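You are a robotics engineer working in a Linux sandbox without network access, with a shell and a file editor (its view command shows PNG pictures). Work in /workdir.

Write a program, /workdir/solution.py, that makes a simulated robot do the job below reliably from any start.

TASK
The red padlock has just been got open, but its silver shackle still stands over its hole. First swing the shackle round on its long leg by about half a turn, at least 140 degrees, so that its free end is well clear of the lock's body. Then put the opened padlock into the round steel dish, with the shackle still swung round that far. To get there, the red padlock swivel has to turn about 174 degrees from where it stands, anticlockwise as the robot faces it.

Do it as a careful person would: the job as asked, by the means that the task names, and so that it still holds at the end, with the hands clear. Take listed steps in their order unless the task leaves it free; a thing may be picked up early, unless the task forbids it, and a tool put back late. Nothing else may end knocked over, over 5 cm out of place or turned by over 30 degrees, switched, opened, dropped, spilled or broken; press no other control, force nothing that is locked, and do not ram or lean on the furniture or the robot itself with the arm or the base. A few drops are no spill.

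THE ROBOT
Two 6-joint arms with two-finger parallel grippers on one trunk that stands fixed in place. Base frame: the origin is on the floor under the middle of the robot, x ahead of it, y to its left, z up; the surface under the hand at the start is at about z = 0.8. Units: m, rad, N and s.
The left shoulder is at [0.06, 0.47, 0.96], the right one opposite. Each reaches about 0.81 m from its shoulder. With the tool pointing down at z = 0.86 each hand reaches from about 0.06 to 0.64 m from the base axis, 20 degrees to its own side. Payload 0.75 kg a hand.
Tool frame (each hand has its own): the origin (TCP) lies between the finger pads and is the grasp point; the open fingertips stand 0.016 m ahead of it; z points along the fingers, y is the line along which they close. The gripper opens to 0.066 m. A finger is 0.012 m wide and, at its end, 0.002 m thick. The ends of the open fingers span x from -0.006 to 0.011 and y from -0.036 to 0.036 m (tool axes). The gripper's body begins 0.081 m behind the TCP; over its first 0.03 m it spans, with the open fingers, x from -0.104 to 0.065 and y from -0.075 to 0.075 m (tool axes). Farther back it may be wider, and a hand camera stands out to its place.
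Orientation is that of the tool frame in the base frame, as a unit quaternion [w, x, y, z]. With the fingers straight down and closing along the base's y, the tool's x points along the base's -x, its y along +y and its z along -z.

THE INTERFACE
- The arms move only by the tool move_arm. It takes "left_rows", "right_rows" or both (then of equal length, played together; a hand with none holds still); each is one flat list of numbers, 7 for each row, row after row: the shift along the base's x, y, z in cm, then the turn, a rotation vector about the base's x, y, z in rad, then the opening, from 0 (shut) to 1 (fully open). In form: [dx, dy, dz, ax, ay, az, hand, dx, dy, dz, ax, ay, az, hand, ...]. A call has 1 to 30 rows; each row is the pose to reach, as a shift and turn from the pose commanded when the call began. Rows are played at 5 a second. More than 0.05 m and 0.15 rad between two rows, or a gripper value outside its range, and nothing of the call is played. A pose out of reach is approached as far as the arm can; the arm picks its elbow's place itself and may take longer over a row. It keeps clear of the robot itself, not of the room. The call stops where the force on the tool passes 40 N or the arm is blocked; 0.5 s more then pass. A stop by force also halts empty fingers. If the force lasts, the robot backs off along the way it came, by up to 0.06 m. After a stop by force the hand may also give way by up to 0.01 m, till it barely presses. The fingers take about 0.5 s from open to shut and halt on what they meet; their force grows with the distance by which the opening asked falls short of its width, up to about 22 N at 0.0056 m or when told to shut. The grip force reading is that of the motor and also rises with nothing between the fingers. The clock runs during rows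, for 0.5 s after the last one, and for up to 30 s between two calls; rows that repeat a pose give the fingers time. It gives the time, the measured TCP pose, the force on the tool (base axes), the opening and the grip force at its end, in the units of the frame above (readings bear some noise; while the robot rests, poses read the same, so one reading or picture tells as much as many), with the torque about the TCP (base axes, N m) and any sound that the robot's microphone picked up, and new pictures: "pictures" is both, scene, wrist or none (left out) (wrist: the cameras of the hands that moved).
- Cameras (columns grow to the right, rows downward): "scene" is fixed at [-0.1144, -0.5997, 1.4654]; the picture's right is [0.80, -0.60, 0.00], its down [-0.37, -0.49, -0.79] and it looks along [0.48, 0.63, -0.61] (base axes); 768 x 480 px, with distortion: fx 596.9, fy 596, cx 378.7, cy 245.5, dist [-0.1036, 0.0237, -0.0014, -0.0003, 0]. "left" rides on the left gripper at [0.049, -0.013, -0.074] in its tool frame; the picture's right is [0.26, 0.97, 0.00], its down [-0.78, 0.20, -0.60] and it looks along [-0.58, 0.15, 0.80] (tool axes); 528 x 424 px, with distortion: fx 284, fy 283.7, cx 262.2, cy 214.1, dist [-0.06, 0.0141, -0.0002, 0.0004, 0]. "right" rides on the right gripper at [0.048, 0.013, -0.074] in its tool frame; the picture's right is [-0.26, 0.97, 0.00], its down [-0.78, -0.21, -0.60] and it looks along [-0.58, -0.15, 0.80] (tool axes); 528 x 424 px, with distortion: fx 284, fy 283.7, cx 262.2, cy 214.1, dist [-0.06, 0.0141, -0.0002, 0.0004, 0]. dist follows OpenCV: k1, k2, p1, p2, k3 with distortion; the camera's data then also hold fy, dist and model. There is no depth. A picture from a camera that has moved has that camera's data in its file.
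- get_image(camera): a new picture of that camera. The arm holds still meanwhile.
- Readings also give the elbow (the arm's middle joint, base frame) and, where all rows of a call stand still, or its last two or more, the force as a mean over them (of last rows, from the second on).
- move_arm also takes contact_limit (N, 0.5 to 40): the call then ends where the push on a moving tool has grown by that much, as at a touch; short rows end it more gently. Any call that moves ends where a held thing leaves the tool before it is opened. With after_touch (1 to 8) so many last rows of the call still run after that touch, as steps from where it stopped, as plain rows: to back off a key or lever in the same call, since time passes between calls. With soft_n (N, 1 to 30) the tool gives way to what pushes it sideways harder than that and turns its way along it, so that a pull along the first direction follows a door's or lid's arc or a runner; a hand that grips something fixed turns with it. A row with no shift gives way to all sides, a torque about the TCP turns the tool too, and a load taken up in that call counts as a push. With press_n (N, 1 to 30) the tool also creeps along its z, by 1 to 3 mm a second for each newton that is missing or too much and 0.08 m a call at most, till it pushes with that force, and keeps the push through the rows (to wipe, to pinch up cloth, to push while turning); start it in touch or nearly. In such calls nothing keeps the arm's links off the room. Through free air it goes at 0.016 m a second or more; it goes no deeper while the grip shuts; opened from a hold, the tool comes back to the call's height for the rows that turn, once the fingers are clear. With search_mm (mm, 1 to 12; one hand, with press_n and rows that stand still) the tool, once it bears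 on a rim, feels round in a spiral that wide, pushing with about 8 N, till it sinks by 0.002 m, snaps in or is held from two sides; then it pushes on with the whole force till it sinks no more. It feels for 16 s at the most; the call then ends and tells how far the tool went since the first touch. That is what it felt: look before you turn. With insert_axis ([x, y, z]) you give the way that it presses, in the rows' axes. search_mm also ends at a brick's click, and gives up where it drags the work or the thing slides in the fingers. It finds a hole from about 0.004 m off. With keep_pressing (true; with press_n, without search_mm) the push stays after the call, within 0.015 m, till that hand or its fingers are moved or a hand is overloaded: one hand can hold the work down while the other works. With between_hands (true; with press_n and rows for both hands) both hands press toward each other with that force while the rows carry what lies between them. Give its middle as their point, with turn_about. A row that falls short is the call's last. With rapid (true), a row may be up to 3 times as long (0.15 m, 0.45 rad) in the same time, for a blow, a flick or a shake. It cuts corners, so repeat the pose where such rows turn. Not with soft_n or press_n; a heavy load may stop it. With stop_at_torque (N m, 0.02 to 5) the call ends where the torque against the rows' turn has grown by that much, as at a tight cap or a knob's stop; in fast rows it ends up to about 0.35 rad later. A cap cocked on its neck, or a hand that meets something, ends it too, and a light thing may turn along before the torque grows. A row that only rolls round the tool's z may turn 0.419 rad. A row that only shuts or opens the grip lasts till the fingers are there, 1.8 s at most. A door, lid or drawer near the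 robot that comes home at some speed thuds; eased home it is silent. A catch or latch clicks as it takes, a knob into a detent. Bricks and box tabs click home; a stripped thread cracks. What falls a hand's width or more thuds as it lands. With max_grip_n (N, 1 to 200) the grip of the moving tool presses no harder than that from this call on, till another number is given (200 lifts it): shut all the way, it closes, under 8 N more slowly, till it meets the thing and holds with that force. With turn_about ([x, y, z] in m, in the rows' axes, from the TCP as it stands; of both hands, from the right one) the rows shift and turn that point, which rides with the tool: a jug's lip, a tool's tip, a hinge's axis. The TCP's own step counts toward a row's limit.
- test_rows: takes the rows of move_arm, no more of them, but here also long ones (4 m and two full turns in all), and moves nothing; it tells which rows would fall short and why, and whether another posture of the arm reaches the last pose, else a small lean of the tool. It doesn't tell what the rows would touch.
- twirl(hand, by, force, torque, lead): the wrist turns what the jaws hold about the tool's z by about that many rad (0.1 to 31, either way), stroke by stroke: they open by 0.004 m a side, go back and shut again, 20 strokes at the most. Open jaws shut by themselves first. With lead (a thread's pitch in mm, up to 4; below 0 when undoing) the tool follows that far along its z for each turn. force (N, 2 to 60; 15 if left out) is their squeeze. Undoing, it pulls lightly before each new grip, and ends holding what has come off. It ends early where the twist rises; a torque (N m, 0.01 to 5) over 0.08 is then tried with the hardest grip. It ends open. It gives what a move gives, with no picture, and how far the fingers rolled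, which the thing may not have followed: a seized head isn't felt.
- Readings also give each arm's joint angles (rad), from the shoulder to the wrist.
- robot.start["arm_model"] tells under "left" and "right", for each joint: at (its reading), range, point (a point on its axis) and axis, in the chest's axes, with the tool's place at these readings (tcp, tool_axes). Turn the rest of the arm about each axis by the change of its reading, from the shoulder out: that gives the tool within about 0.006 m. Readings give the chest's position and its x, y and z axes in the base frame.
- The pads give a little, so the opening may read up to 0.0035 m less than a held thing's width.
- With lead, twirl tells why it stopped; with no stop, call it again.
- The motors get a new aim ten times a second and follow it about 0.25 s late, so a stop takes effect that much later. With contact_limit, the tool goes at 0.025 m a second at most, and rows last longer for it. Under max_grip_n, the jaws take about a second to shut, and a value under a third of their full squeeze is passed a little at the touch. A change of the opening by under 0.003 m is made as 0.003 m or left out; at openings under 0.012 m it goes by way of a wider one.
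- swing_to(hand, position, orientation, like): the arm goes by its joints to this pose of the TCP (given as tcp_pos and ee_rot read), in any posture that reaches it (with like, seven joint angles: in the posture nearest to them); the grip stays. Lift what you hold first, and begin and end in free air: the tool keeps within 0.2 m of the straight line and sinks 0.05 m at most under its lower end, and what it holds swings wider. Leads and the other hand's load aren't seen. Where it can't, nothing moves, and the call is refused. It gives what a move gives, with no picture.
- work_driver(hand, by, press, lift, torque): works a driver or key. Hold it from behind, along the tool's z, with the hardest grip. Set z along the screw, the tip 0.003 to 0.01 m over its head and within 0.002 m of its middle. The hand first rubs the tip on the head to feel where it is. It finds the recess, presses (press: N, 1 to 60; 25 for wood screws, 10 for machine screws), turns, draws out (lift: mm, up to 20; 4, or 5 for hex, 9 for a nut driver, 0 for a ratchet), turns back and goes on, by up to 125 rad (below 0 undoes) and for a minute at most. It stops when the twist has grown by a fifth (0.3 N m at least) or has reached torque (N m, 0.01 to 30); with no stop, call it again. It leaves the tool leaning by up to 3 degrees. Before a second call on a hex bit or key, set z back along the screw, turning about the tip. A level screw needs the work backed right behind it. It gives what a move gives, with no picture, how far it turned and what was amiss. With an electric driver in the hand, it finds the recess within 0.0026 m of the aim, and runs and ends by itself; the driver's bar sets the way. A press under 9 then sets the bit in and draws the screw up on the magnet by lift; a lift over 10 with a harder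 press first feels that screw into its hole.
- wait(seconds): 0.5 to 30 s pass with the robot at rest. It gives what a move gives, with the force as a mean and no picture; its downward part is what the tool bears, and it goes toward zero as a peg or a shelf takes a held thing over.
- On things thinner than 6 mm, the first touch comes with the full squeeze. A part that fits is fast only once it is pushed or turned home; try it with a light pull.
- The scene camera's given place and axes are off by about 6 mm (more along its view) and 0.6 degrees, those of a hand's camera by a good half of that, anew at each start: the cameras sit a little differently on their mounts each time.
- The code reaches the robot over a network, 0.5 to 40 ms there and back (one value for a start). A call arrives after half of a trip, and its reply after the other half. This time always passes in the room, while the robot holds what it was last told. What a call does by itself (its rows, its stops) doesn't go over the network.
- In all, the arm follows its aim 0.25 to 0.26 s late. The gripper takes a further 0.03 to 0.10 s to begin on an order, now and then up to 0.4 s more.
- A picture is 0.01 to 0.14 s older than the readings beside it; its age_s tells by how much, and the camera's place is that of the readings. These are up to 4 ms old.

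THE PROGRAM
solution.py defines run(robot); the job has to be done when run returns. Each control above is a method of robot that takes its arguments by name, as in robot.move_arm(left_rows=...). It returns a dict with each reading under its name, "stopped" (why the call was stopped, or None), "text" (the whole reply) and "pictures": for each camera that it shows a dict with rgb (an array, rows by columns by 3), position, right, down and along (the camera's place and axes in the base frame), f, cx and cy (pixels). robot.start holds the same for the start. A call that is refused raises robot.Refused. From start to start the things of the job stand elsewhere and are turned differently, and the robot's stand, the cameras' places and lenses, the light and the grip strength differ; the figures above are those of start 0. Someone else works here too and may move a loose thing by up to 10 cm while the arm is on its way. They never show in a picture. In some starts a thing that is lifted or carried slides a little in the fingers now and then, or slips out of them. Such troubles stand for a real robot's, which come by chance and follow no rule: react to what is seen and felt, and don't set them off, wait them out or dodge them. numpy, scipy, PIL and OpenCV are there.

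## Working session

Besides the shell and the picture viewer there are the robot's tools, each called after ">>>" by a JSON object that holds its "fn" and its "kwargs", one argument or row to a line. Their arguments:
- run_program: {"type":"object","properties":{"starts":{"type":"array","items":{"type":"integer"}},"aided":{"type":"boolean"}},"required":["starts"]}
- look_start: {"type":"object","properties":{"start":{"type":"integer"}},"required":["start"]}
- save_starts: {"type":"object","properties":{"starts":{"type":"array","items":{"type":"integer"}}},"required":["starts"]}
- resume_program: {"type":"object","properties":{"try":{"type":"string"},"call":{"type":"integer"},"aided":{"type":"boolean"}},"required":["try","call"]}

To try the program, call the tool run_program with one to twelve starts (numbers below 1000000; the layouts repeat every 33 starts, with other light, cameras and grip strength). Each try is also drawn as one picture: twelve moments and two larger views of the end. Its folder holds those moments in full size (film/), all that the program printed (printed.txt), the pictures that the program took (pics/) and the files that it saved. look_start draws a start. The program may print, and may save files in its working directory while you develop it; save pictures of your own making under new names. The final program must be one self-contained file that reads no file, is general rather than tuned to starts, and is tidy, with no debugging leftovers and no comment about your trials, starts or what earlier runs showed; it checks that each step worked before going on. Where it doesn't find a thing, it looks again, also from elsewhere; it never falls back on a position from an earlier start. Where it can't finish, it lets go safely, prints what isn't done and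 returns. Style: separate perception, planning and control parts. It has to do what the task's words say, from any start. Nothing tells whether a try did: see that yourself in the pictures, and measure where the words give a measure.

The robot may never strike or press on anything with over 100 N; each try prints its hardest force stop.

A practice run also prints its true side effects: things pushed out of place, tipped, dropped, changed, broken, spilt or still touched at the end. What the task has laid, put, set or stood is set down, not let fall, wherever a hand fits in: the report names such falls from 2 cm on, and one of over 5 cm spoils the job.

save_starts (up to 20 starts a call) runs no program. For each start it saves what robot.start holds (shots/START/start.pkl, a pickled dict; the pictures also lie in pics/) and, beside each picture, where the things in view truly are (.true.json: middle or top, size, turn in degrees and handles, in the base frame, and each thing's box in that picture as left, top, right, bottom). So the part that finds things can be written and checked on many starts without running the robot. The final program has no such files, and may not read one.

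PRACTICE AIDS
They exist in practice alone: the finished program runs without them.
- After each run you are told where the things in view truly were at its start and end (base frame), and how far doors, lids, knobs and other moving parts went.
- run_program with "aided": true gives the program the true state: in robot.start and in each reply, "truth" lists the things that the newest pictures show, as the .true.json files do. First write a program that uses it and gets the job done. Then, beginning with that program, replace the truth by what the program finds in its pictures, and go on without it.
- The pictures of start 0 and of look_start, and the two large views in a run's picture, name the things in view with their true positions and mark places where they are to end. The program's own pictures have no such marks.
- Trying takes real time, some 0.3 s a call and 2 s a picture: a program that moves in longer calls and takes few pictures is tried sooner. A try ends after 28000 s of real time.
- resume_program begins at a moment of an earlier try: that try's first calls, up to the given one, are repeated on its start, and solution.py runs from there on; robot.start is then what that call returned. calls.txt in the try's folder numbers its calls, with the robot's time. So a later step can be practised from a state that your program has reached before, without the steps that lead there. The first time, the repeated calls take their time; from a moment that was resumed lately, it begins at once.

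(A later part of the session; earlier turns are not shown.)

View /workdir/v/a.png

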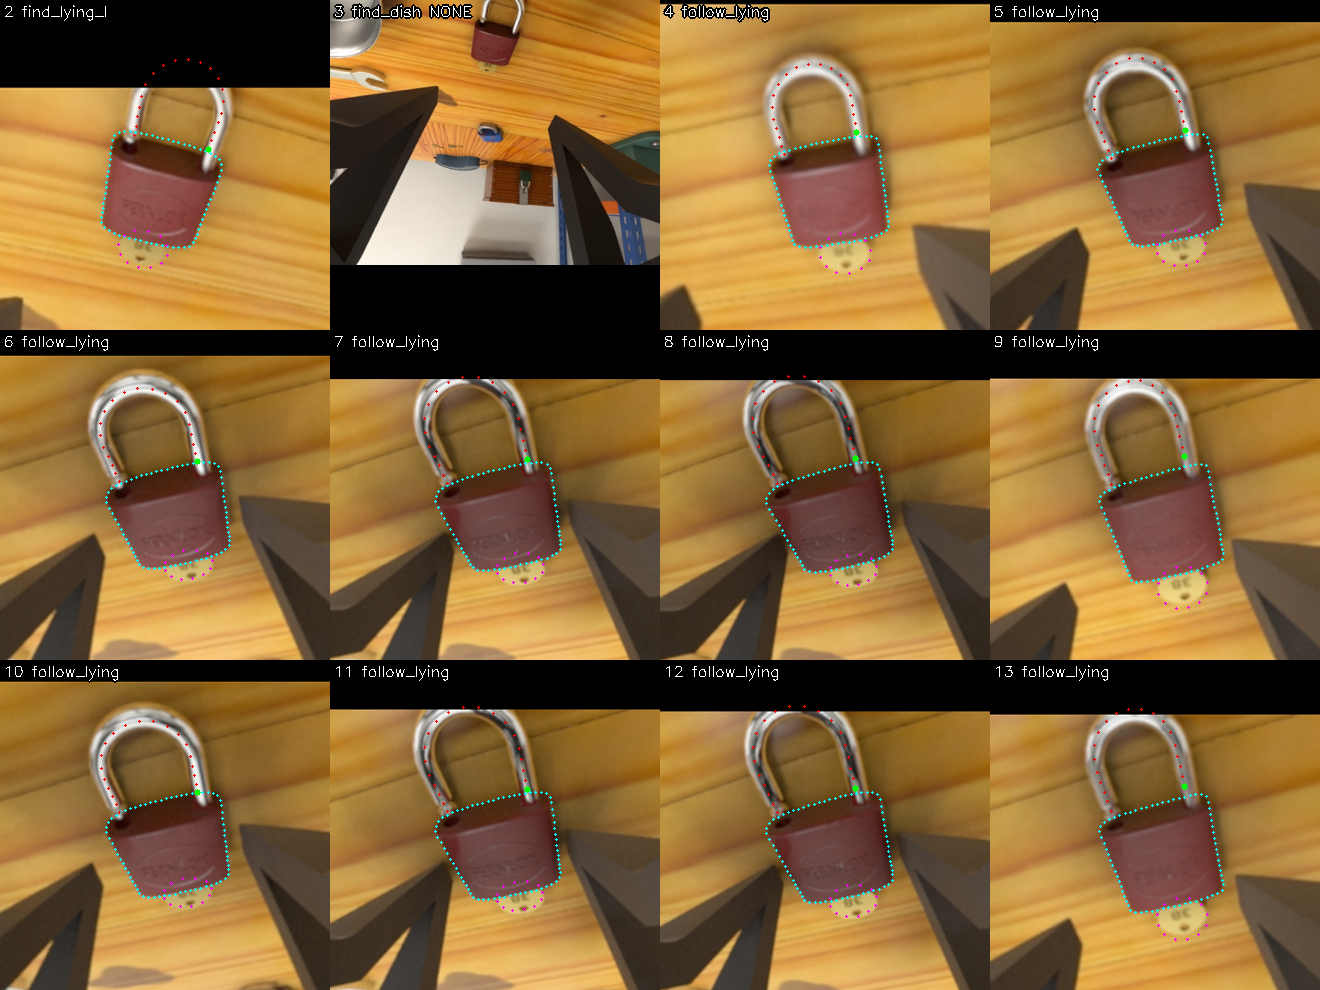

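```bash
cd /workdir; ls; wc -l src/*.py; cat build.sh; ls runs | tail -20
```

```text
__pycache__
build.sh
col.py
ctl0.py
dev_015.py
devtools.py
ed.py
errs.py
exp2.py
exp4.py
exp_lib.py
fingercal.py
good_014.py
id1.py
kin.py
mont.py
pics
redo.py
runs
shots
show.py
solution.py
src
start0
summ.py
t1.py
t10.py
t11.py
t12.py
t13.py
t14.py
t15.py
t16.py
t17.py
t18.py
t19.py
t2.py
t20.py
t3.py
t4.py
t5.py
t6.py
t7.py
t8.py
t9.py
tips.py
v
vis0.py
  131 src/a_geometry.py
  485 src/b_perception.py
  344 src/c_planning.py
  213 src/d_control.py
  324 src/e_job.py
   86 src/z_dev.py
   13 src/zz_drop.py
   26 src/zz_part.py
 1622 total
#!/bin/sh
cd /workdir; cat src/[a-e]_*.py > solution.py
[ "$1" = dev ] && cat src/z_dev.py >> solution.py
python -m py_compile solution.py
015_start32
016_start27
017_start27
017_start57
017_start60
017_start61
017_start62
017_start93
018_start37
018_start40
018_start43
018_start49
018_start50
018_start64
019_start70
019_start73
019_start76
019_start82
019_start83
019_start97
```

```bash
cd /workdir; cat src/a_geometry.py src/b_perception.py
```

```text
"""Swing the red padlock's shackle round by half a turn and lay the lock in the steel dish.

One hand holds the lock by its sides, a little above the bench, while the shut fingers of
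the other push the shackle round its long leg. The lock is then laid in the dish; where the
holding hand can't do the next step, the lock is set down and taken again. Every step is
guided and checked by fitting a model of the lock to the hand cameras' pictures.

The lock's frame has its origin in the middle of the body, x towards the shackle and y
towards the hole of the short leg. The swing is the shackle's turn about x, from the hole.
"""
from collections import namedtuple
from copy import copy
from functools import lru_cache
from itertools import product

import cv2
import numpy as np
from scipy.spatial.transform import Rotation

# ----------------------------------------------------------------------------------------
# Shapes and frames
# ----------------------------------------------------------------------------------------

DEG = np.pi / 180
BENCH_Z = 0.8
WORK_AREA = (0.12, -0.6), (0.7, 0.38)  # corners of the part of the bench that is searched

HALF_LENGTH, HALF_WIDTH, HALF_THICKNESS = 0.0165, 0.019, 0.0075
BODY_ROUNDNESS = 3.0  # exponent of the body's cross-section
LEG_Y = 0.0125  # the legs' distance from the lock's middle
ARCH_X = 0.0335  # where the legs pass into the arch
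WIRE_RADIUS = 0.003
KEY_X, KEY_RADIUS = -0.028, 0.0105

DISH_RADIUS, DISH_HEIGHT = 0.073, 0.042
DISH_FLOOR_RADIUS, DISH_FLOOR_HEIGHT = 0.061, 0.014
DISH_DEPTH = DISH_HEIGHT - DISH_FLOOR_HEIGHT

FULL_GAP = 0.066
FINGERTIP = np.array([0.003, 0.0, 0.016])  # middle of the fingertips, tool frame
FINGERTIP_HALF_WIDTH = 0.005
# Corners of a finger's outline as its hand's camera sees it; y counts from the pad.
FINGER_OUTLINE = np.array([[0.0120, 0.0193, -0.014], [0.0084, -0.0001, 0.016],
                           [-0.0021, -0.0001, 0.016], [-0.0124, 0.0026, -0.014]])
SHUT_FINGERS = np.vstack([(FINGER_OUTLINE + [0, 0.001, 0]) * [1, side, 1] for side in (-1, 1)])


def turn(vector):
    return cv2.Rodrigues(np.array(vector, float))[0]


def turn_between(start, end):
    return Rotation.from_matrix(end @ start.T).as_rotvec()


def wrapped(angle):
    return (angle + np.pi) % (2 * np.pi) - np.pi


class Pose:
    """A place p and axes R. `a @ b` chains two poses, `a @ points` maps points."""

    def __init__(self, p=(0, 0, 0), R=np.eye(3)):
        self.p, self.R = np.array(p, float), np.array(R, float)

    def __matmul__(self, other):
        if isinstance(other, Pose):
            return Pose(self.p + self.R @ other.p, self.R @ other.R)
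        return np.asarray(other) @ self.R.T + self.p

    def inverse(self):
        return Pose(-self.R.T @ self.p, self.R.T)

    def shifted(self, shift):
        return Pose(self.p + shift, self.R)

    def raised(self, height):
        return self.shifted([0, 0, height])

    def backed(self, distance):
        return self.shifted(-distance * self.R[:, 2])

    def nudged(self, change):
        return Pose(self.p + change[:3], turn(change[3:6]) @ self.R)

    def towards(self, other, share):
        return self.nudged(share * np.r_[other.p - self.p, turn_between(self.R, other.R)])

    @property
    def heading(self):
        return np.arctan2(self.R[1, 0], self.R[0, 0])


TURNED_OVER = Pose(R=np.diag([1, -1, -1]))
END_FOR_END = Pose(R=np.diag([-1, -1, 1]))


def level(place, heading):
    return Pose(place, turn([0, 0, heading]))


def ring(count):
    angles = np.linspace(0, 2 * np.pi, count, endpoint=False)
    return np.c_[np.cos(angles), np.sin(angles), np.zeros(count)]


def body_section(x):
    unit = ring(40)[:, :2]
    section = np.sign(unit) * np.abs(unit) ** (2 / BODY_ROUNDNESS)
    return np.c_[np.full(len(unit), x), section * [HALF_WIDTH, HALF_THICKNESS]]


END_FACE = body_section(HALF_LENGTH)
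BODY = np.vstack([END_FACE, body_section(-HALF_LENGTH)])
KEY = [KEY_X, 0, 0] + KEY_RADIUS * ring(12)


def round_long_leg(x, radius, angle):
    return np.stack(np.broadcast_arrays(
        x, radius * np.cos(angle) - LEG_Y, radius * np.sin(angle)), -1)


def shackle(swing):
    """Points along the middle of the wire, from the long leg's root to the free end."""
    arch = np.linspace(0, np.pi, 12)
    leg = np.linspace(HALF_LENGTH + 0.005, ARCH_X, 5)[:-1]
    x = np.r_[leg, ARCH_X + LEG_Y * np.sin(arch), leg[::-1]]
    radius = LEG_Y * np.r_[np.zeros(4), 1 - np.cos(arch), np.full(4, 2)]
    return round_long_leg(x, radius, swing)


# ----------------------------------------------------------------------------------------
# Perception
# ----------------------------------------------------------------------------------------

# body and wire: how well the picture bears out the body's outline and the shackle.
Sighting = namedtuple('Sighting', 'pose swing body wire')
Ridges = namedtuple('Ridges', 'pixels normals radius misses clarity seen')


def camera_pose(picture):
    axes = np.array([picture['right'], picture['down'], picture['along']]).T
    return Pose(picture['position'], Rotation.from_matrix(axes).as_matrix())


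class View:
    """A picture with its lens and the pose of its camera."""

    def __init__(self, picture, pose=None):
        self.pose = pose or camera_pose(picture)
        self.focal = np.array([picture['f'], picture.get('fy', picture['f'])], float)
        self.centre = np.array([picture['cx'], picture['cy']], float)
        self.distortion = np.array(picture.get('dist', np.zeros(5)), float)
        self.rgb = cv2.GaussianBlur(np.asarray(picture['rgb'], np.float32), (0, 0), 0.6)
        self.size = np.array(self.rgb.shape[1::-1])

    def carried_by(self, pose):
        """The same picture, with the camera's pose given in another frame."""
        view = copy(self)
        view.pose = pose
        return view

    def project(self, points):
        local = (points - self.pose.p) @ self.pose.R
        flat = np.clip(local[..., :2] / np.maximum(local[..., 2:], 1e-6), -3, 3)
        x, y = flat[..., 0], flat[..., 1]
        k1, k2, p1, p2, k3 = self.distortion
        r = x * x + y * y
        bent = np.stack([x * k + 2 * p1 * x * y + p2 * (r + 2 * x * x),
                         y * k + 2 * p2 * x * y + p1 * (r + 2 * y * y)], -1)
        return bent * self.focal + self.centre

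    def ray(self, pixel):
        flat = ((pixel - self.centre) / self.focal).reshape(1, 1, 2)
        flat = cv2.undistortPoints(flat, np.eye(3), self.distortion).ravel()
        return self.pose.R @ np.r_[flat, 1]

    def pixels_per_metre(self, points):
        return self.focal[0] / np.maximum((points - self.pose.p) @ self.pose.R[:, 2], 0.01)

    def shows(self, pixels, border=0):
        return ((pixels >= border) & (pixels <= self.size - 1 - border)).all(-1)

    def colours(self, pixels):
        grid = np.float32(pixels).reshape(-1, pixels.shape[-2], 2)
        found = cv2.remap(self.rgb, grid, None, cv2.INTER_LINEAR,
                          borderMode=cv2.BORDER_REPLICATE)
        return found.reshape(*pixels.shape[:-1], 3)

    def profiles(self, pixels, normals, offsets):
        """Colours along each pixel's normal."""
        return self.colours(pixels[:, None] + offsets[..., None] * normals[:, None])


def ramp(value, low, high):
    return np.clip((value - low) / (high - low), 0, 1)


def chroma(rgb):
    total = rgb.sum(-1) + 15
    return (rgb[..., 0] - rgb[..., 1]) / total, (rgb[..., 1] - rgb[..., 2]) / total


def redness(rgb):
    red, yellow = chroma(rgb)
    return ramp(np.minimum(red - 2.2 * yellow, red - 0.04), 0.01, 0.06) * (rgb[..., 0] > 32)


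def woodness(rgb):
    red, yellow = chroma(rgb)
    return ramp(yellow, 0.07, 0.13) * ramp(red, 0.0, 0.04) * ramp(rgb[..., 0], 55, 80)


def steelness(rgb):
    return ramp(np.hypot(*chroma(rgb)), 0.14, 0.08) * ramp(rgb.max(-1), 55, 95)


def sideways(directions):
    normals = np.c_[directions[:, 1], -directions[:, 0]]
    return normals / (np.linalg.norm(normals, axis=1, keepdims=True) + 1e-9)


def peak_middle(offsets, strength, width):
    """Per row: the middle of the highest peak."""
    offsets = np.broadcast_to(offsets, strength.shape)
    peak = np.take_along_axis(offsets, strength.argmax(1)[:, None], 1)
    weight = np.maximum(strength - 0.4 * strength.max(1, keepdims=True), 0)
    weight = weight * (np.abs(offsets - peak) <= width) + 1e-9
    return (weight * offsets).sum(1) / weight.sum(1)


def improve(state, spread, pixels_of, normals, misses, weights):
    """One Gauss-Newton step that moves model pixels along their normals by their misses."""
    pixels = pixels_of(state)
    slopes = np.array([((pixels_of(state + step) - pixels) * normals).sum(1) / 1e-5
                       for step in 1e-5 * np.eye(len(state))])
    stiffness = np.asarray(spread) ** -2.0
    return state + np.linalg.solve((slopes * weights) @ slopes.T + np.diag(stiffness),
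                                   slopes @ (weights * misses) - stiffness * state)


def fit_mount(picture, mount, gap):
    """The hand camera's true pose in the tool frame, from the edges of the fingers.

    Also gives the share of these edges that were found.
    """
    points, directions = [], []
    for side in (-1, 1):
        corners = (FINGER_OUTLINE + [0, gap / 2, 0]) * [1, side, 1]
        for start, end in zip(corners, corners[1:]):
            points.append(start + np.linspace(0.15, 0.85, 10)[:, None] * (end - start))
            directions.append(np.tile(side * (start - end), (10, 1)))
    points, directions = np.vstack(points), np.vstack(directions)
    view = View(picture, mount)

    def pixels_of(state):
        view.pose = mount.nudged(state)
        return view.project(points)

    def contrast(state):
        inner, outer = view.profiles(pixels_of(state), normals, np.array([-2.5, 2.5])).max(-1).T
        return (np.clip(outer - inner, 0, 40) * (inner < 90)).mean()

    normals = sideways(view.project(points + 0.01 * directions) - view.project(points))
    across, along = np.arange(-6, 7) / 1000, np.arange(-9, 10, 3) / 1000
    state = max((np.r_[mount.R @ shift, 0, 0, 0] for shift in product(across, across, along)),
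                key=contrast)
    for reach in (5, 4, 3, 3):
        offsets = np.arange(-reach, reach + 0.1, 0.5)
        brightness = view.profiles(pixels_of(state), normals, offsets).max(-1)
        rise = np.gradient(brightness, axis=1) * (brightness[:, :1] < 90)
        misses, found = peak_middle(offsets, rise, 2), rise.max(1) > 4
        weights = 2 * found / (1 + (3 * misses / reach) ** 2)
        state = improve(state, [0.003] * 6, pixels_of, normals, misses, weights)
    return mount.nudged(state), np.mean(found & (np.abs(misses) < 0.7))


def outline(view, pose, shape, count=70):
    """Points spread along a convex shape's outline, and the outward normals in the picture."""
    pixels = view.project(pose @ shape)
    hull = cv2.convexHull(np.float32(pixels), returnPoints=False)[:, 0]
    hull = np.r_[hull, hull[0]]
    edges = np.diff(pixels[hull], axis=0)
    way = np.r_[0, np.cumsum(np.linalg.norm(edges, axis=1) + 1e-6)]
    stops = (np.arange(count) + 0.5) / count * way[-1]
    edge = np.searchsorted(way, stops) - 1
    share = ((stops - way[edge]) / np.diff(way)[edge])[:, None]
    return shape[hull[edge]] * (1 - share) + shape[hull[edge + 1]] * share, sideways(edges[edge])


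def red_edges(view, pixels, normals, reach):
    """Along each normal: where the red ends, whether it does, and the brightness beyond."""
    offsets = np.arange(-reach - 4, reach + 4.1, 0.5)
    red = np.float32(redness(view.profiles(pixels, normals, offsets)))
    red = cv2.morphologyEx(red, cv2.MORPH_CLOSE, np.ones((1, 9)))  # fills in highlights
    step = np.float32([[1] * 7 + [0] + [-1] * 7]) / 7
    fall, offsets = cv2.filter2D(red, -1, step)[:, 8:-8], offsets[8:-8]
    rough = offsets[(fall - 0.1 * np.abs(offsets) / reach).argmax(1)]
    colours = view.profiles(pixels, normals, rough[:, None] + np.arange(-4.5, 4.6, 0.5))
    outer = colours[:, -4:].mean(1)
    contrast = colours[:, :4].mean(1) - outer
    size = (contrast ** 2).sum(1) + 1e-6
    blend = ((colours[:, 3:-3] - outer[:, None]) * contrast[:, None]).sum(-1) / size[:, None]
    found = (fall.max(1) > 0.4) & (size > 15 ** 2) & view.shows(pixels, 5)
    return rough - 3.25 + 0.5 * np.clip(blend, 0, 1).sum(1), found, outer.max(1)


def hidden_by_body(view, pose, points):
    sight = pose.inverse() @ view.pose.p - points
    sight /= np.linalg.norm(sight, axis=1, keepdims=True)
    probes = points[:, None] + np.linspace(0.003, 0.06, 20)[:, None] * sight[:, None]
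    x, y, z = np.abs(probes / [HALF_LENGTH, HALF_WIDTH, HALF_THICKNESS]).T
    return ((x < 1) & (y ** BODY_ROUNDNESS + z ** BODY_ROUNDNESS < 1)).any(0)


def appearance(rgb):
    red, yellow = chroma(rgb)
    return np.stack([rgb.mean(-1) / 130, 2 * red, 4.5 * yellow], -1)


def wire_ridges(view, pose, swing, reach):
    """Across the shackle: where a stripe unlike both of its sides lies, and how clearly."""
    points = shackle(swing)
    pixels = view.project(pose @ points)
    normals = sideways(np.gradient(pixels, axis=0))
    radius = WIRE_RADIUS * view.pixels_per_metre(pose @ points)[:, None]
    count = int(np.ceil(4 * reach / radius.mean()))
    offsets = radius * np.arange(-count - 6, count + 7) / 4
    looks = appearance(view.profiles(pixels, normals, offsets))

    def beside(quarters):
        return looks[:, 6 + quarters:looks.shape[1] - 6 + quarters]

    unlike = [[np.linalg.norm(beside(core) - beside(flank), axis=-1) for core in range(-2, 3)]
              for flank in (-6, 6)]
    strength, offsets = np.min(unlike, 0).mean(0), offsets[:, 6:-6]
    seen = view.shows(pixels, 2) & ~hidden_by_body(view, pose, points)
    return Ridges(pixels, normals, radius[:, 0], peak_middle(offsets, strength, radius),
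                  ramp(strength.max(1), 0.1, 0.5) * seen, seen)


def wire_support(view, pose, swing):
    """Positive where the picture shows the shackle so; parts in line count only once."""
    ridges = wire_ridges(view, pose, swing, 0.4 * WIRE_RADIUS * view.pixels_per_metre(pose.p))
    apart = np.linalg.norm(ridges.pixels[:, None] - ridges.pixels, axis=-1)
    crowd = np.maximum(1 - apart / (2 * ridges.radius), 0).sum(1)
    return ((ridges.clarity - 0.25) * ridges.seen / crowd).sum() / 8


def red_outline(view, pose, close):
    """The body's outline as far as it is red.

    The end that faces the camera may mirror the bench and look brown. It is left out till
    the fit is close, and then its colour tells at which of its rims the red ends.
    """
    points, normals = outline(view, pose, BODY)
    eye = pose.inverse() @ view.pose.p
    end = np.sign(eye[0]) * points[:, 0] > HALF_LENGTH - 1e-5
    if abs(eye[0]) < HALF_LENGTH + 0.1 * abs(eye[2]) or not 0 < end.mean() < 0.6:
        return points, normals
    if not close:
        return points[~end], normals[~end]
    if redness(view.colours(view.project(pose @ (points[end] * [1, 0.8, 0])))).mean() < 0.5:
        points[end, 2] = np.copysign(points[end, 2], eye[2])
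    return points, normals


def fit_lock(view, pose, swing, spread, reach=12, close=False):
    """Fit the lock's pose to the body's outline, and to the shackle if a swing is given.

    spread: how far the place, the turn (both in the view's axes) and the swing may be off.
    """
    state = np.zeros(7)

    def pixels_of(state):
        model = points if swing is None else np.vstack([points, shackle(swing + state[6])])
        return view.project(pose.nudged(state) @ model)

    for stage, reach in enumerate(np.round(np.maximum(reach * 0.6 ** np.arange(7), 2))):
        now = pose.nudged(state)
        points, normals = red_outline(view, now, close or stage > 3)
        misses, found, beyond = red_edges(view, view.project(now @ points), normals, reach)
        found &= beyond > 60  # a dark neighbour is a finger, which may hide the true edge
        body = np.mean(found & (np.abs(misses) < 1.2))
        noise = np.full(len(misses), 0.7)
        if swing is not None:
            ridges = wire_ridges(view, now, swing + state[6], reach)
            normals, misses = np.vstack([normals, ridges.normals]), np.r_[misses, ridges.misses]
            found = np.r_[found, ridges.clarity ** 2]
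            noise = np.r_[noise, 0.15 * ridges.radius + 0.3]
        weights = 0.3 * found / noise ** 2 / (1 + (misses / (noise + reach / 3)) ** 2)
        state = improve(state, spread, pixels_of, normals, misses, weights)
    pose = pose.nudged(state)
    if swing is None:
        return Sighting(pose, None, body, 0.0)
    swing = wrapped(swing + state[6])
    return Sighting(pose, swing, body, wire_support(view, pose, swing))


def leg_support(view, pose):
    """Positive where the leg taken for the long one enters the body and the other doesn't."""
    if (pose.inverse() @ view.pose.p)[0] < HALF_LENGTH + 0.01:
        return 0.0
    roots = [[[HALF_LENGTH + x, leg + y, 0] for x in (0, 0.001) for y in (-0.001, 0, 0.001)]
             for leg in (-LEG_Y, LEG_Y)]
    long, short = view.colours(view.project(pose @ roots))[..., 2].mean(1)
    return 0.2 * np.clip((long - short) / (long + short + 20) * 2, -1, 1)


def key_support(view, pose):
    """How clearly a brass disc shows where the key's head should be."""
    middle = np.array([KEY_X, 0, 0])
    rim = (KEY - middle)[KEY[:, 0] < KEY_X + 0.003]
    pixels = view.project(pose @ (middle + np.array([0.75 * rim, 1.3 * rim])))
    head, around = appearance(view.colours(pixels))
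    brass = ramp(np.median(head[:, 2]), 0.3, 0.6)
    return 0.25 * brass * ramp(np.linalg.norm(head - around, axis=1), 0.1, 0.5).mean()


def best_reading(view, poses, spread, last=None):
    """Of some poses that suit the body, the one whose shackle and key show best.

    Where the picture leaves it open, the reading stays with the last one.
    """
    def marks(pose):
        return leg_support(view, pose) + key_support(view, pose)

    def sameness(pose, swing):
        if not last or pose.R[:, 1] @ last.pose.R[:, 1] < 0.7:
            return 0.0
        return 0.05 + 0.15 * ramp(abs(wrapped(swing - last.swing)), 35 * DEG, 10 * DEG)

    guesses = []
    for pose in poses:
        support, swing = max((wire_support(view, pose, swing) + sameness(pose, swing), swing)
                             for swing in np.arange(-180, 180, 8) * DEG)
        guesses.append((support + marks(pose), pose, swing))
    guesses.sort(key=lambda guess: -guess[0])
    fits = [fit_lock(view, pose, swing, spread, 4, True) for _, pose, swing in guesses[:4]]
    return max(fits, key=lambda fit: fit.body + fit.wire + marks(fit.pose) + sameness(*fit[:2]))


def red_places(view):
    """Places on the bench that show a red patch of about the lock's size, likeliest first."""
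    mask = cv2.morphologyEx(np.uint8(redness(view.rgb) > 0.5), cv2.MORPH_CLOSE, np.ones((3, 3)))
    _, _, boxes, middles = cv2.connectedComponentsWithStats(mask)
    places = []
    for area, middle in zip(boxes[1:, cv2.CC_STAT_AREA], middles[1:]):
        ray = view.ray(middle)
        if area < 30 or ray[2] > -0.2:
            continue
        place = view.pose.p + ray * (BENCH_Z + HALF_THICKNESS - view.pose.p[2]) / ray[2]
        size = area / cv2.contourArea(cv2.convexHull(np.float32(view.project(place + BODY))))
        around = view.colours(view.project(place + 0.04 * ring(24)))
        ground = np.maximum(woodness(around), steelness(around)).mean()
        on_bench = (np.clip(place[:2], *WORK_AREA) == place[:2]).all()
        if on_bench and 0.25 < size < 2.2 and ground > 0.3:
            places.append((abs(np.log(size)) - ground, place))
    return [place for _, place in sorted(places, key=lambda item: item[0])]


LYING_SPREAD = [0.02, 0.02, 0.01, 0.06, 0.06, 0.3, 0.3]
HELD_SPREAD = [0.005, 0.001, 0.005, 0.05, 0.2, 0.02, 0.3]


def find_lying_lock(view):
    """The lock on the bench or in the dish, lying any way round, or None."""
    for place in red_places(view)[:2]:
        fits = [fit_lock(view, level(place, heading), None, LYING_SPREAD)
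                for heading in np.arange(0, 180, 30) * DEG]
        first = max(fits, key=lambda fit: fit.body)
        across = [fit for fit in fits if abs(fit.pose.R[:, 0] @ first.pose.R[:, 0]) < 0.7]
        bodies = [first] + sorted(across, key=lambda fit: -fit.body)[:1]
        poses = [fit.pose @ end @ face for fit in bodies
                 for end in (Pose(), END_FOR_END) for face in (Pose(), TURNED_OVER)]
        lock = best_reading(view, poses, LYING_SPREAD)
        if lock.body > 0.35 and lock.wire > 0:
            return lock
    return None


def follow_lying_lock(view, last):
    """The lock at or close to where it was last seen, or None."""
    body = fit_lock(view, level(last.pose.p, last.pose.heading), None, LYING_SPREAD, 25)
    lock = best_reading(view, [body.pose, body.pose @ TURNED_OVER], LYING_SPREAD, last)
    return lock if lock.body > 0.45 and lock.wire > 0 else find_lying_lock(view)


def find_held_lock(view, last):
    """The lock between the fingers, for a view in the tool frame, or None."""
    starts = [last.pose.nudged(np.array([0, -last.pose.p[1], 0, 0, pitch * DEG, 0]))
              for pitch in (0, -15, 15, -35, 35)]
    fits = [fit_lock(view, start, None, HELD_SPREAD, 16, close)
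            for start in starts for close in (True, False)]
    poses = [fit.pose for fit in sorted(fits, key=lambda fit: -fit.body)[:6]]
    lock = best_reading(view, poses + [pose @ TURNED_OVER for pose in poses], HELD_SPREAD, last)
    return lock if lock.body > 0.25 else None


def find_end_face(view, pose):
    """A lock's pose, shifted within the plane of its red end face to where that shows, or None."""
    points, normals = outline(view, pose, END_FACE)

    def contrast(shift):
        pixels = view.project(pose @ (points + shift))
        red = redness(view.profiles(pixels, normals, np.array([-5, -2, 2, 5])))
        return (red @ [1, 1, -1, -1]).mean()

    across = np.arange(-34, 35) / 1000
    shift = max(product([0], across, across), key=contrast)
    return pose @ Pose(shift) if contrast(shift) > 0.4 else None


def find_fingertips(before, view, tool, ray):
    """How far shut fingers that have come into view are off their pose, or None.

    The shift is sought along a ray, and a little to each side.
    """
    points, normals = outline(view, tool, SHUT_FINGERS, 120)
    front = points[:, 2] > FINGERTIP[2] - 0.02

    def contrast(shift):
        pixels = view.project(tool @ points[front] + shift)
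        was, now = (woodness(each.profiles(pixels, normals[front], np.array([-3, 3])))
                    for each in (before, view))
        return np.mean(was[:, 0] * (1 - now[:, 0]) * now[:, 1] * view.shows(pixels, 3))

    shift = max((along * ray + across * tool.R[:, 1] for along in np.arange(-30, 31) / 1000
                 for across in np.arange(-7, 7.1, 0.5) / 1000), key=contrast)
    return shift if contrast(shift) > 0.2 else None


def edge_field(view, blur):
    """Per pixel: the direction across an edge with its angle doubled, longer where clearer."""
    looks = cv2.GaussianBlur(np.float32(appearance(view.rgb)), (0, 0), 0.8)
    x, y = (cv2.Sobel(looks, -1, *order) / 8 for order in ((1, 0), (0, 1)))
    field = np.dstack([(x * x - y * y).sum(-1), (2 * x * y).sum(-1)])
    field /= (x * x + y * y).sum(-1, keepdims=True) + 0.025 ** 2
    return cv2.GaussianBlur(field, (0, 0), blur)


def dish_support(view, field, wood, floor, changes):
    """How well the rim and the floor's edge show, for some shifts and tilts of the dish."""
    def along(circle, image):
        points = floor + changes[:, None, :3] + circle
        points[..., 2] += changes[:, 3:] @ circle[:, :2].T
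        pixels = np.float32(view.project(points))
        return pixels, cv2.remap(image, pixels, None, cv2.INTER_LINEAR)

    rim = DISH_RADIUS * ring(60) + [0, 0, DISH_DEPTH]
    support = -along(rim[::2] * [0.93, 0.93, 1], wood)[1].mean(1)
    for circle in (rim, DISH_FLOOR_RADIUS * ring(60)):
        pixels, edges = along(circle, field)
        run = ((np.roll(pixels, 1, 1) - np.roll(pixels, -1, 1)) @ [1, 1j]) ** 2
        support -= (edges @ [1, -1j] * run / (np.abs(run) + 1e-9)).real.mean(1)
    return support - ((changes[:, 2:] / [0.04, 0.4, 0.4]) ** 2).sum(1)


def fit_dish(view, floor):
    """The middle of the dish's floor, within a hand's width of a guess, and its support."""
    wood = np.float32(woodness(view.rgb))
    blur = max(0.001 * view.pixels_per_metre(floor), 0.8)
    rough, fine = edge_field(view, 1.5 * blur), edge_field(view, 0.7 * blur)
    across, up = np.arange(-105, 106, 3) / 1000, [-0.006, 0, 0.006]
    grid = np.array(list(product(across, across, up, [0], [0])))
    steps = np.array(list(product((-1, 0, 1), repeat=5))) * [0.001, 0.001, 0.001, 0.015, 0.015]
    chances, fits = dish_support(view, rough, wood, floor, grid), []
    for _ in range(8):
        best = grid[chances.argmax()]
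        chances[np.linalg.norm(grid[:, :2] - best[:2], axis=1) < 0.005] = -np.inf
        for field, scale in 4 * [(rough, 1)] + 3 * [(fine, 0.6)]:
            support = dish_support(view, field, wood, floor, best + scale * steps)
            best = best + scale * steps[support.argmax()]
        fits.append((floor + best[:3], support.max()))
    return max(fits, key=lambda fit: fit[1])


def steel_places(view):
    """Places on the bench where a dish-sized patch of steel shows, likeliest first."""
    cell = 0.004
    x, y = np.meshgrid(*(np.arange(low, high, cell) for low, high in zip(*WORK_AREA)))
    points = np.stack([x, y, np.full_like(x, BENCH_Z + DISH_HEIGHT)], -1)
    pixels, sight = view.project(points), view.pose.p - points
    shown = view.shows(pixels) & (sight[..., 2] > 0.4 * np.linalg.norm(sight, axis=-1))
    steel, wood = (np.float32(kind(view.colours(pixels)) * shown) for kind in (steelness, woodness))
    steps = np.arange(-24, 25) * cell
    radius = np.hypot(steps, steps[:, None]) / DISH_RADIUS
    disc, band = np.float32(radius < 0.92), np.float32((radius > 1.08) & (radius < 1.3))
    inside = cv2.filter2D(steel - wood, -1, disc / disc.sum())
    score = np.maximum(inside, 0) * cv2.filter2D(wood, -1, band / band.sum())
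    for _ in range(3):
        if score.max() > 0.03:
            best = points.reshape(-1, 3)[score.argmax()]
            score[np.linalg.norm(points - best, axis=-1) < 0.06] = 0
            yield best - [0, 0, DISH_DEPTH]


def find_dish(view, guess=None, least=0.9):
    """The middle of the dish's floor, or None; ask for less support if it is partly hidden."""
    guesses = steel_places(view) if guess is None else [guess]
    fits = [fit_dish(view, np.r_[place[:2], BENCH_Z + DISH_FLOOR_HEIGHT]) for place in guesses]
    floor, support = max(fits, key=lambda fit: fit[1], default=(None, 0))
    return np.r_[floor[:2], BENCH_Z + DISH_FLOOR_HEIGHT] if support > least else None


def bare_share(views, place, radius):
    """The share of a round patch of the bench that some view shows as bare wood."""
    points = [place[0], place[1], BENCH_Z] + np.vstack([radius * ring(20), radius / 2 * ring(10)])
    bare = np.zeros(len(points))
    for view in views:
        pixels = view.project(points)
        bare = np.maximum(bare, woodness(view.colours(pixels)) * view.shows(pixels))
    return bare.mean()
```

```bash
cd /workdir; cat src/c_planning.py
```

```text
# ----------------------------------------------------------------------------------------
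# Planning
# ----------------------------------------------------------------------------------------

SIDES = {'left': 1, 'right': -1}
OTHER = {'left': 'right', 'right': 'left'}

SWING_AIM, SWING_ENOUGH, SWING_LEAST = 170 * DEG, 159 * DEG, 148 * DEG
GRIP_POINT = FINGERTIP - [0, 0, 0.0062]  # the lock's middle when the tips are on the bench
WIDE_GAP, NARROW_GAP = 0.064, 0.05
LOOK_DISTANCE = 0.09
PUSH_X, PUSH_STANDOFF = 0.029, 0.07  # the fingertips' x in the lock's frame, pushing and clear
PUSH_RADIUS = 0.023  # their distance from the long leg
PUSH_LEAD = 24 * DEG  # how far the shackle runs ahead of the pushing fingertips
PUSH_AXES = np.array([[0, 0, -1], [0, -1, 0], [-1, 0, 0]])
SWUNG_MIDDLE = np.array([0.005, -0.011, 0])  # the point that goes over the dish's middle
CLEAR_OF_DISH = DISH_RADIUS + 0.075  # from its middle; leaves the fingers room round the lock
LEAST_BEND = 0.15  # keeps the elbow from passing through its straight posture
RELAY_COST = 12  # of laying the lock down and taking it anew

Plan = namedtuple('Plan', 'cost pose side gap', defaults=[None] * 3)
Spot = namedtuple('Spot', 'cost place')
NO_PLAN = Plan(np.inf)


def cheapest(plans):
    return min([NO_PLAN, *plans], key=lambda plan: plan.cost)


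def apart(place, other):
    """The distance as seen from above."""
    return np.hypot(*(place - other)[:2])


def angle_about(axis, start, end):
    cosine = start @ end - (start @ axis) * (end @ axis)
    return np.arctan2(np.linalg.det([axis, start, end]), cosine)


class Arm:
    """An arm's kinematics: waist, shoulder, elbow and a wrist of three crossing axes."""

    def __init__(self, start, side):
        model = start['arm_model'][side]
        chest = Pose(start['chest position'], np.transpose(start['chest axes']))
        lengths = np.linalg.norm(model['axis'], axis=1)
        self.used = lengths > 0.5
        self.axes = np.array(model['axis'])[self.used] / lengths[self.used, None] @ chest.R.T
        self.points = chest @ np.array(model['point'])[self.used]
        self.rest = np.array(model['at'])[self.used]
        self.limits = np.array(model['range'])[self.used].T
        tool = chest @ Pose(model['tcp'], np.transpose(model['tool_axes']))
        self.tool = Pose(tool.p, Rotation.from_matrix(tool.R).as_matrix())

    def pose(self, joints):
        motion = Pose()
        for axis, point, angle in zip(self.axes, self.points, joints - self.rest):
            rotation = turn(axis * angle)
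            motion = motion @ Pose(point - rotation @ point, rotation)
        return motion @ self.tool

    def reach(self, pose):
        """From the shoulder to the wrist."""
        return pose @ self.tool.inverse() @ self.points[4] - self.points[1]

    def joints(self, pose):
        upper, fore = np.diff(self.points[[1, 2, 4]], axis=0)
        reach, axes = self.reach(pose), self.axes
        waist = angle_about(axes[0], upper + fore, reach)
        cosine = (reach @ reach - upper @ upper - fore @ fore) / 2
        cosine /= np.linalg.norm(upper) * np.linalg.norm(fore)
        elbow = max(np.arccos(np.clip(cosine, -1, 1)), LEAST_BEND)
        elbow -= angle_about(axes[2], upper, fore)
        swivel, bend = turn(waist * axes[0]), turn(elbow * axes[2])
        shoulder = angle_about(axes[1], upper + bend @ fore, swivel.T @ reach)
        wrist = (swivel @ turn(shoulder * axes[1]) @ bend).T @ pose.R @ self.tool.R.T
        pitch = angle_about(axes[4], axes[3], axes[5])
        frame = np.c_[axes[3], axes[4], np.cross(axes[3], axes[4])]
        wrist = Rotation.from_matrix(frame.T @ wrist @ turn(pitch * axes[4]) @ frame)
        wrist = wrist.as_euler('XYX') - [0, pitch, 0]
        return wrapped(self.rest + np.r_[waist, shoulder, elbow, wrist])

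    def strain(self, pose):
        """How awkward a pose is: a stretched arm, a straight wrist, joints near their ends."""
        stretch = np.linalg.norm(self.reach(pose))
        if not 0.22 < stretch < 0.597:
            return np.inf
        joints = self.joints(pose)
        room = np.minimum(joints - self.limits[0], self.limits[1] - joints)
        room[4] = min(room[4], joints[4] - 0.1)
        if room.min() < 0.1:
            return np.inf
        return ((max(stretch - 0.54, 0) / 0.02) ** 2 + (joints[3] / 1.5) ** 2
                + (np.maximum(0.5 - room, 0) ** 2).sum() * 25)

    def line(self, start, end, step):
        """Poses along a straight line, turning the way that the joints can."""
        first, last = self.joints(start), self.joints(end)
        count = int(np.ceil(max(np.linalg.norm(end.p - start.p) / step,
                                np.abs(last - first).max() / (4 * step), 1)))
        return [Pose(start.p + share * (end.p - start.p),
                     self.pose(first + share * (last - first)).R)
                for share in np.arange(1, count + 1) / count]


GRIPPER_BODY = np.array(list(product(np.linspace(-0.11, 0.07, 13), np.linspace(-0.08, 0.08, 11),
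                                     [-0.075, -0.11])))


@lru_cache
def hand_shape(gap):
    """Points on the fingers and, with a margin, on the gripper's body."""
    fingers = [FINGERTIP + [edge * (FINGERTIP_HALF_WIDTH + 0.2 * back),
                            side * min(gap / 2 + 0.002 + 0.55 * back, 0.075), -back]
               for back, edge, side in product(np.arange(0, 0.09, 0.01), (-1, 1), (-1, 1))]
    return np.vstack([fingers, GRIPPER_BODY])


def lock_shape(lock):
    wire, radius = shackle(lock.swing), np.array([0, 0, WIRE_RADIUS])
    return lock.pose @ np.vstack([BODY, KEY, wire + radius, wire - radius])


def clearance(points, dish, margin=0.004):
    """The least height of some points over the bench and over the dish's widened wall."""
    radii = [DISH_FLOOR_RADIUS - margin - 0.003, DISH_RADIUS - margin,
             DISH_RADIUS + margin + 0.008, DISH_RADIUS + margin + 0.01]
    wall = np.interp(np.hypot(*(points - dish).T[:2]), radii,
                     [DISH_FLOOR_HEIGHT, DISH_HEIGHT, DISH_HEIGHT, 0])
    return (points[:, 2] - BENCH_Z - wall).min()


def transfer(arm, start, goal, shape, dish, height, step):
    """Up, across and down, so that a shape in the tool frame passes at a height over all."""
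    across = arm.line(start, goal, step)
    level_z = max([pose.p[2] + height - clearance(pose @ shape, dish, 0.025)
                   for pose in across[:-1]], default=BENCH_Z)
    up, over = (pose.raised(max(level_z - pose.p[2], 0)) for pose in (start, goal))
    return arm.line(start, up, step) + arm.line(up, over, step) + arm.line(over, goal, step)


def upright(pose):
    return pose if pose.R[2, 2] > 0 else pose @ TURNED_OVER


def face_up(held):
    """From the held lock's upright frame, whose z is on the hand's side, to its own frame."""
    return Pose() if held.pose.R[2, 2] < 0 else TURNED_OVER


def unwound(swing):
    """The swing counted from the stop that ends its turn, a little beyond the half turn."""
    return wrapped(swing - 20 * DEG) + 20 * DEG


def is_swung(lock, least=SWING_ENOUGH):
    return unwound(lock.swing) >= least


def is_in_dish(lock, dish):
    return apart(lock.pose.p, dish) < DISH_FLOOR_RADIUS


def is_between_pads(lock, slack):
    """Whether the open fingers are round a lock that is given in the tool frame."""
    off = lock.pose.p - GRIP_POINT
    return max(abs(off[0]) - 0.004, abs(off[1]) - 0.006, off[2] - 0.0018) < slack


def is_firm(held):
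    """Whether the fingers have the lock well between their pads."""
    off = held.pose.p - GRIP_POINT
    return abs(off[0]) < 0.008 and off[2] < 0.0045


def frees_shackle(held):
    """Whether the hand's camera sees the shackle, and the other hand has room to push it."""
    return -20 * DEG < np.arctan2(-held.pose.R[2, 0], held.pose.R[0, 0]) < 24 * DEG


def grasp(lean, facing=Pose()):
    """The tool in the upright lock's frame; its camera is on the shackle's side at first."""
    return facing @ Pose(R=turn([0, lean * DEG, 0])) @ TURNED_OVER @ Pose(-GRIP_POINT)


GRASPS = [Plan(((lean - 12) / 15) ** 2 + cost, grasp(lean, facing))
          for facing, cost in ((Pose(), 0), (END_FOR_END, 3))
          for lean in (-30, -15, 0, 8, 15, 25, 35, 45)]
HEADINGS = np.arange(0, 360, 22.5) * DEG
SPOTS = [np.array([x, y, BENCH_Z])
         for x in np.arange(0.28, 0.47, 0.045) for y in np.arange(-0.15, 0.21, 0.05)]
BEST_SPOT = np.array([0.37, 0, BENCH_Z])  # where both hands reach most easily


def bench_cost(arm, tool, dish, gap):
    """The cost of a pose with the fingertips on the bench, and of the way to it."""
    if min(clearance(tool.backed(back) @ hand_shape(gap), dish) for back in (0, 0.03)) < -0.003:
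        return np.inf
    return max(arm.strain(tool), arm.strain(tool.backed(LOOK_DISTANCE)))


def plan_look(arms, tools, place, headings=HEADINGS, leans=(10, 30)):
    """The hand and the pose for a close look at a place, from one of some directions."""
    def cost(side, pose):
        way = np.abs(arms[side].joints(pose) - arms[side].joints(tools[side]))
        return arms[side].strain(pose) + way.max()

    poses = [(level(place, heading) @ grasp(lean)).backed(LOOK_DISTANCE + 0.02)
             for heading in headings for lean in leans]
    return cheapest(Plan(cost(side, pose), pose, side) for side in arms for pose in poses)


def plan_side_look(arms, tools, lock):
    """A slanting look from the side that the shackle is swung to, which shows its height."""
    heading = np.arctan2(-lock.pose.R[1, 1], -lock.pose.R[0, 1])
    for turns, leans in (([0, -20, 20], [30]), ([0, -20, 20, -45, 45], [20, 30])):
        plan = plan_look(arms, tools, lock.pose.p, heading + np.array(turns) * DEG, leans)
        if plan is not NO_PLAN:
            break
    return plan


def way_clear(lock, dish):
    """The shift that takes a lock away from the dish's wall, on whichever side it lies."""
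    out = (lock.pose.p - dish) * [1, 1, 0]
    return -out if is_in_dish(lock, dish) else out * (CLEAR_OF_DISH / np.linalg.norm(out) - 1)


def plan_drag(arms, lock, dish):
    """The hand, and its pose from the lock's middle, that set shut fingertips on the lock."""
    def cost(side, pose):
        return max(bench_cost(arms[side], pose.shifted(lock.pose.p + shift), dish, 0)
                   for shift in (0, way))

    way = way_clear(lock, dish)
    top = [0, 0, HALF_THICKNESS + FINGERTIP[2] - GRIP_POINT[2]] + 0.008 * way / np.linalg.norm(way)
    return cheapest(Plan(cost(side, pose) + lean / 15, pose, side)
                    for side, heading, lean in product(arms, HEADINGS, (0, 15, 30, 45))
                    for pose in [level(top, heading) @ grasp(lean)])


def plan_touchdown(arm, held, place, heading, dish, middle=np.zeros(3)):
    """The tool's pose that lays the held lock down with one of its points over a place."""
    shape = np.vstack([lock_shape(held), hand_shape(NARROW_GAP)[:4]])
    for pitch in (0, -20, 20, -40, 40, -60, 60):
        lock = level(place, heading) @ Pose(R=turn([0, pitch * DEG, 0])) @ face_up(held)
        tool = lock @ Pose(-middle) @ held.pose.inverse()
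        if -tool.R[2, 2] > np.cos(48 * DEG):
            tool = tool.raised(place[2] - (tool @ shape)[:, 2].min())
            return Plan(bench_cost(arm, tool, dish, NARROW_GAP) + abs(pitch) / 10, tool)
    return NO_PLAN


def plan_placing(arm, held, dish):
    return cheapest(plan_touchdown(arm, held, dish, heading, dish, SWUNG_MIDDLE)
                    for heading in HEADINGS)


def pusher_at(lock_pose, tip):
    """The pushing tool, facing the lock's end with its tips at a point of the lock's frame."""
    return Pose(lock_pose @ tip, upright(lock_pose).R @ PUSH_AXES) @ Pose(-FINGERTIP)


def pusher_on_arc(lock_pose, x, angle):
    return pusher_at(lock_pose, round_long_leg(x, PUSH_RADIUS, angle))


def plan_station(arms, side, held, dish, spots):
    """Where to hold the lock, low over bare bench, with its shackle to the other hand."""
    def plan(spot, height):
        lock = level(spot.place + [0, 0, height], -SIDES[side] * 90 * DEG)
        lock = lock @ Pose(R=turn([0, -40 * DEG, 0])) @ face_up(held)
        holder = lock @ held.pose.inverse()
        pushers = [pusher_on_arc(lock, x, angle * DEG)
                   for x, angle in ((PUSH_X, -90), (PUSH_X, 90), (PUSH_STANDOFF, 0))]
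        points = [holder @ hand_shape(2 * HALF_WIDTH), holder @ lock_shape(held)]
        if clearance(np.vstack(points + [p @ hand_shape(0) for p in pushers]), dish, 0.02) < 0.01:
            return NO_PLAN
        strain = arms[side].strain(holder) + max(map(arms[OTHER[side]].strain, pushers))
        return Plan(spot.cost + strain + 100 * (height - 0.05), holder)

    if not frees_shackle(held):
        return NO_PLAN
    return cheapest(plan(spot, height) for spot in spots for height in (0.05, 0.08))


def free_spots(views, dish):
    """Places beside the dish, the cheaper the more bare wood shows there."""
    def cost(spot):
        return 10 * (1 - bare_share(views, spot, 0.06)) + 5 * apart(spot, BEST_SPOT)

    return [Spot(cost(spot), spot) for spot in SPOTS if apart(spot, dish) > CLEAR_OF_DISH]


class GraspChooser:
    """Weighs the grasps by how well they serve the step that comes next."""

    def __init__(self, arms, swung, dish, spots):
        self.arms, self.dish, self.options = arms, dish, []
        spots = sorted(spots, key=lambda spot: spot.cost)[:8]
        for side, option in product(arms, GRASPS):
            held = Sighting(option.pose.inverse(), np.pi * swung, 1, 1)
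            onward = plan_placing(arms[side], held, dish).cost
            if not swung:
                onward = plan_station(arms, side, held, dish, spots).cost + min(onward, 3)
            self.options.append(Plan(option.cost + min(onward, RELAY_COST), option.pose, side))
        self.options.sort(key=lambda option: option.cost)

    def grasp_for(self, pose, limit=np.inf):
        lock = level(pose.p, pose.heading)
        lock = lock.raised(HALF_THICKNESS - clearance(pose.p[None], self.dish))
        best = Plan(limit)
        for option, (gap, cost) in product(self.options, ((WIDE_GAP, 0), (NARROW_GAP, 1))):
            cost += option.cost
            if cost < best.cost:
                cost += bench_cost(self.arms[option.side], lock @ option.pose, self.dish, gap)
                best = min(best, option._replace(cost=cost, gap=gap), key=lambda plan: plan.cost)
        return best if best.pose else NO_PLAN


def plan_relay(arms, side, held, swung, dish, spots):
    """Where to lay the lock down so that a hand can take it well for the next step."""
    chooser, best = GraspChooser(arms, swung, dish, spots), NO_PLAN
    for spot, heading in product(sorted(spots, key=lambda spot: spot.cost), HEADINGS):
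        if spot.cost + chooser.options[0].cost >= best.cost:
            break
        down = plan_touchdown(arms[side], held, spot.place, heading, dish)
        cost = spot.cost + down.cost
        if cost < best.cost:
            cost += chooser.grasp_for(level(spot.place, heading), best.cost - cost).cost
            best = cheapest([best, down._replace(cost=cost)])
    return best


def parked(side):
    return Pose([0.3, SIDES[side] * 0.36, 1.07], np.diag([-1, 1, -1]))


def lookouts():
    """Poses from which the hands' cameras cover the bench between them."""
    for x, y, side in product((0.36, 0.26, 0.44), (0.08, 0.24), SIDES):
        yield side, Pose([x, SIDES[side] * y, 1.03], np.diag([-1, 1, -1]))
```

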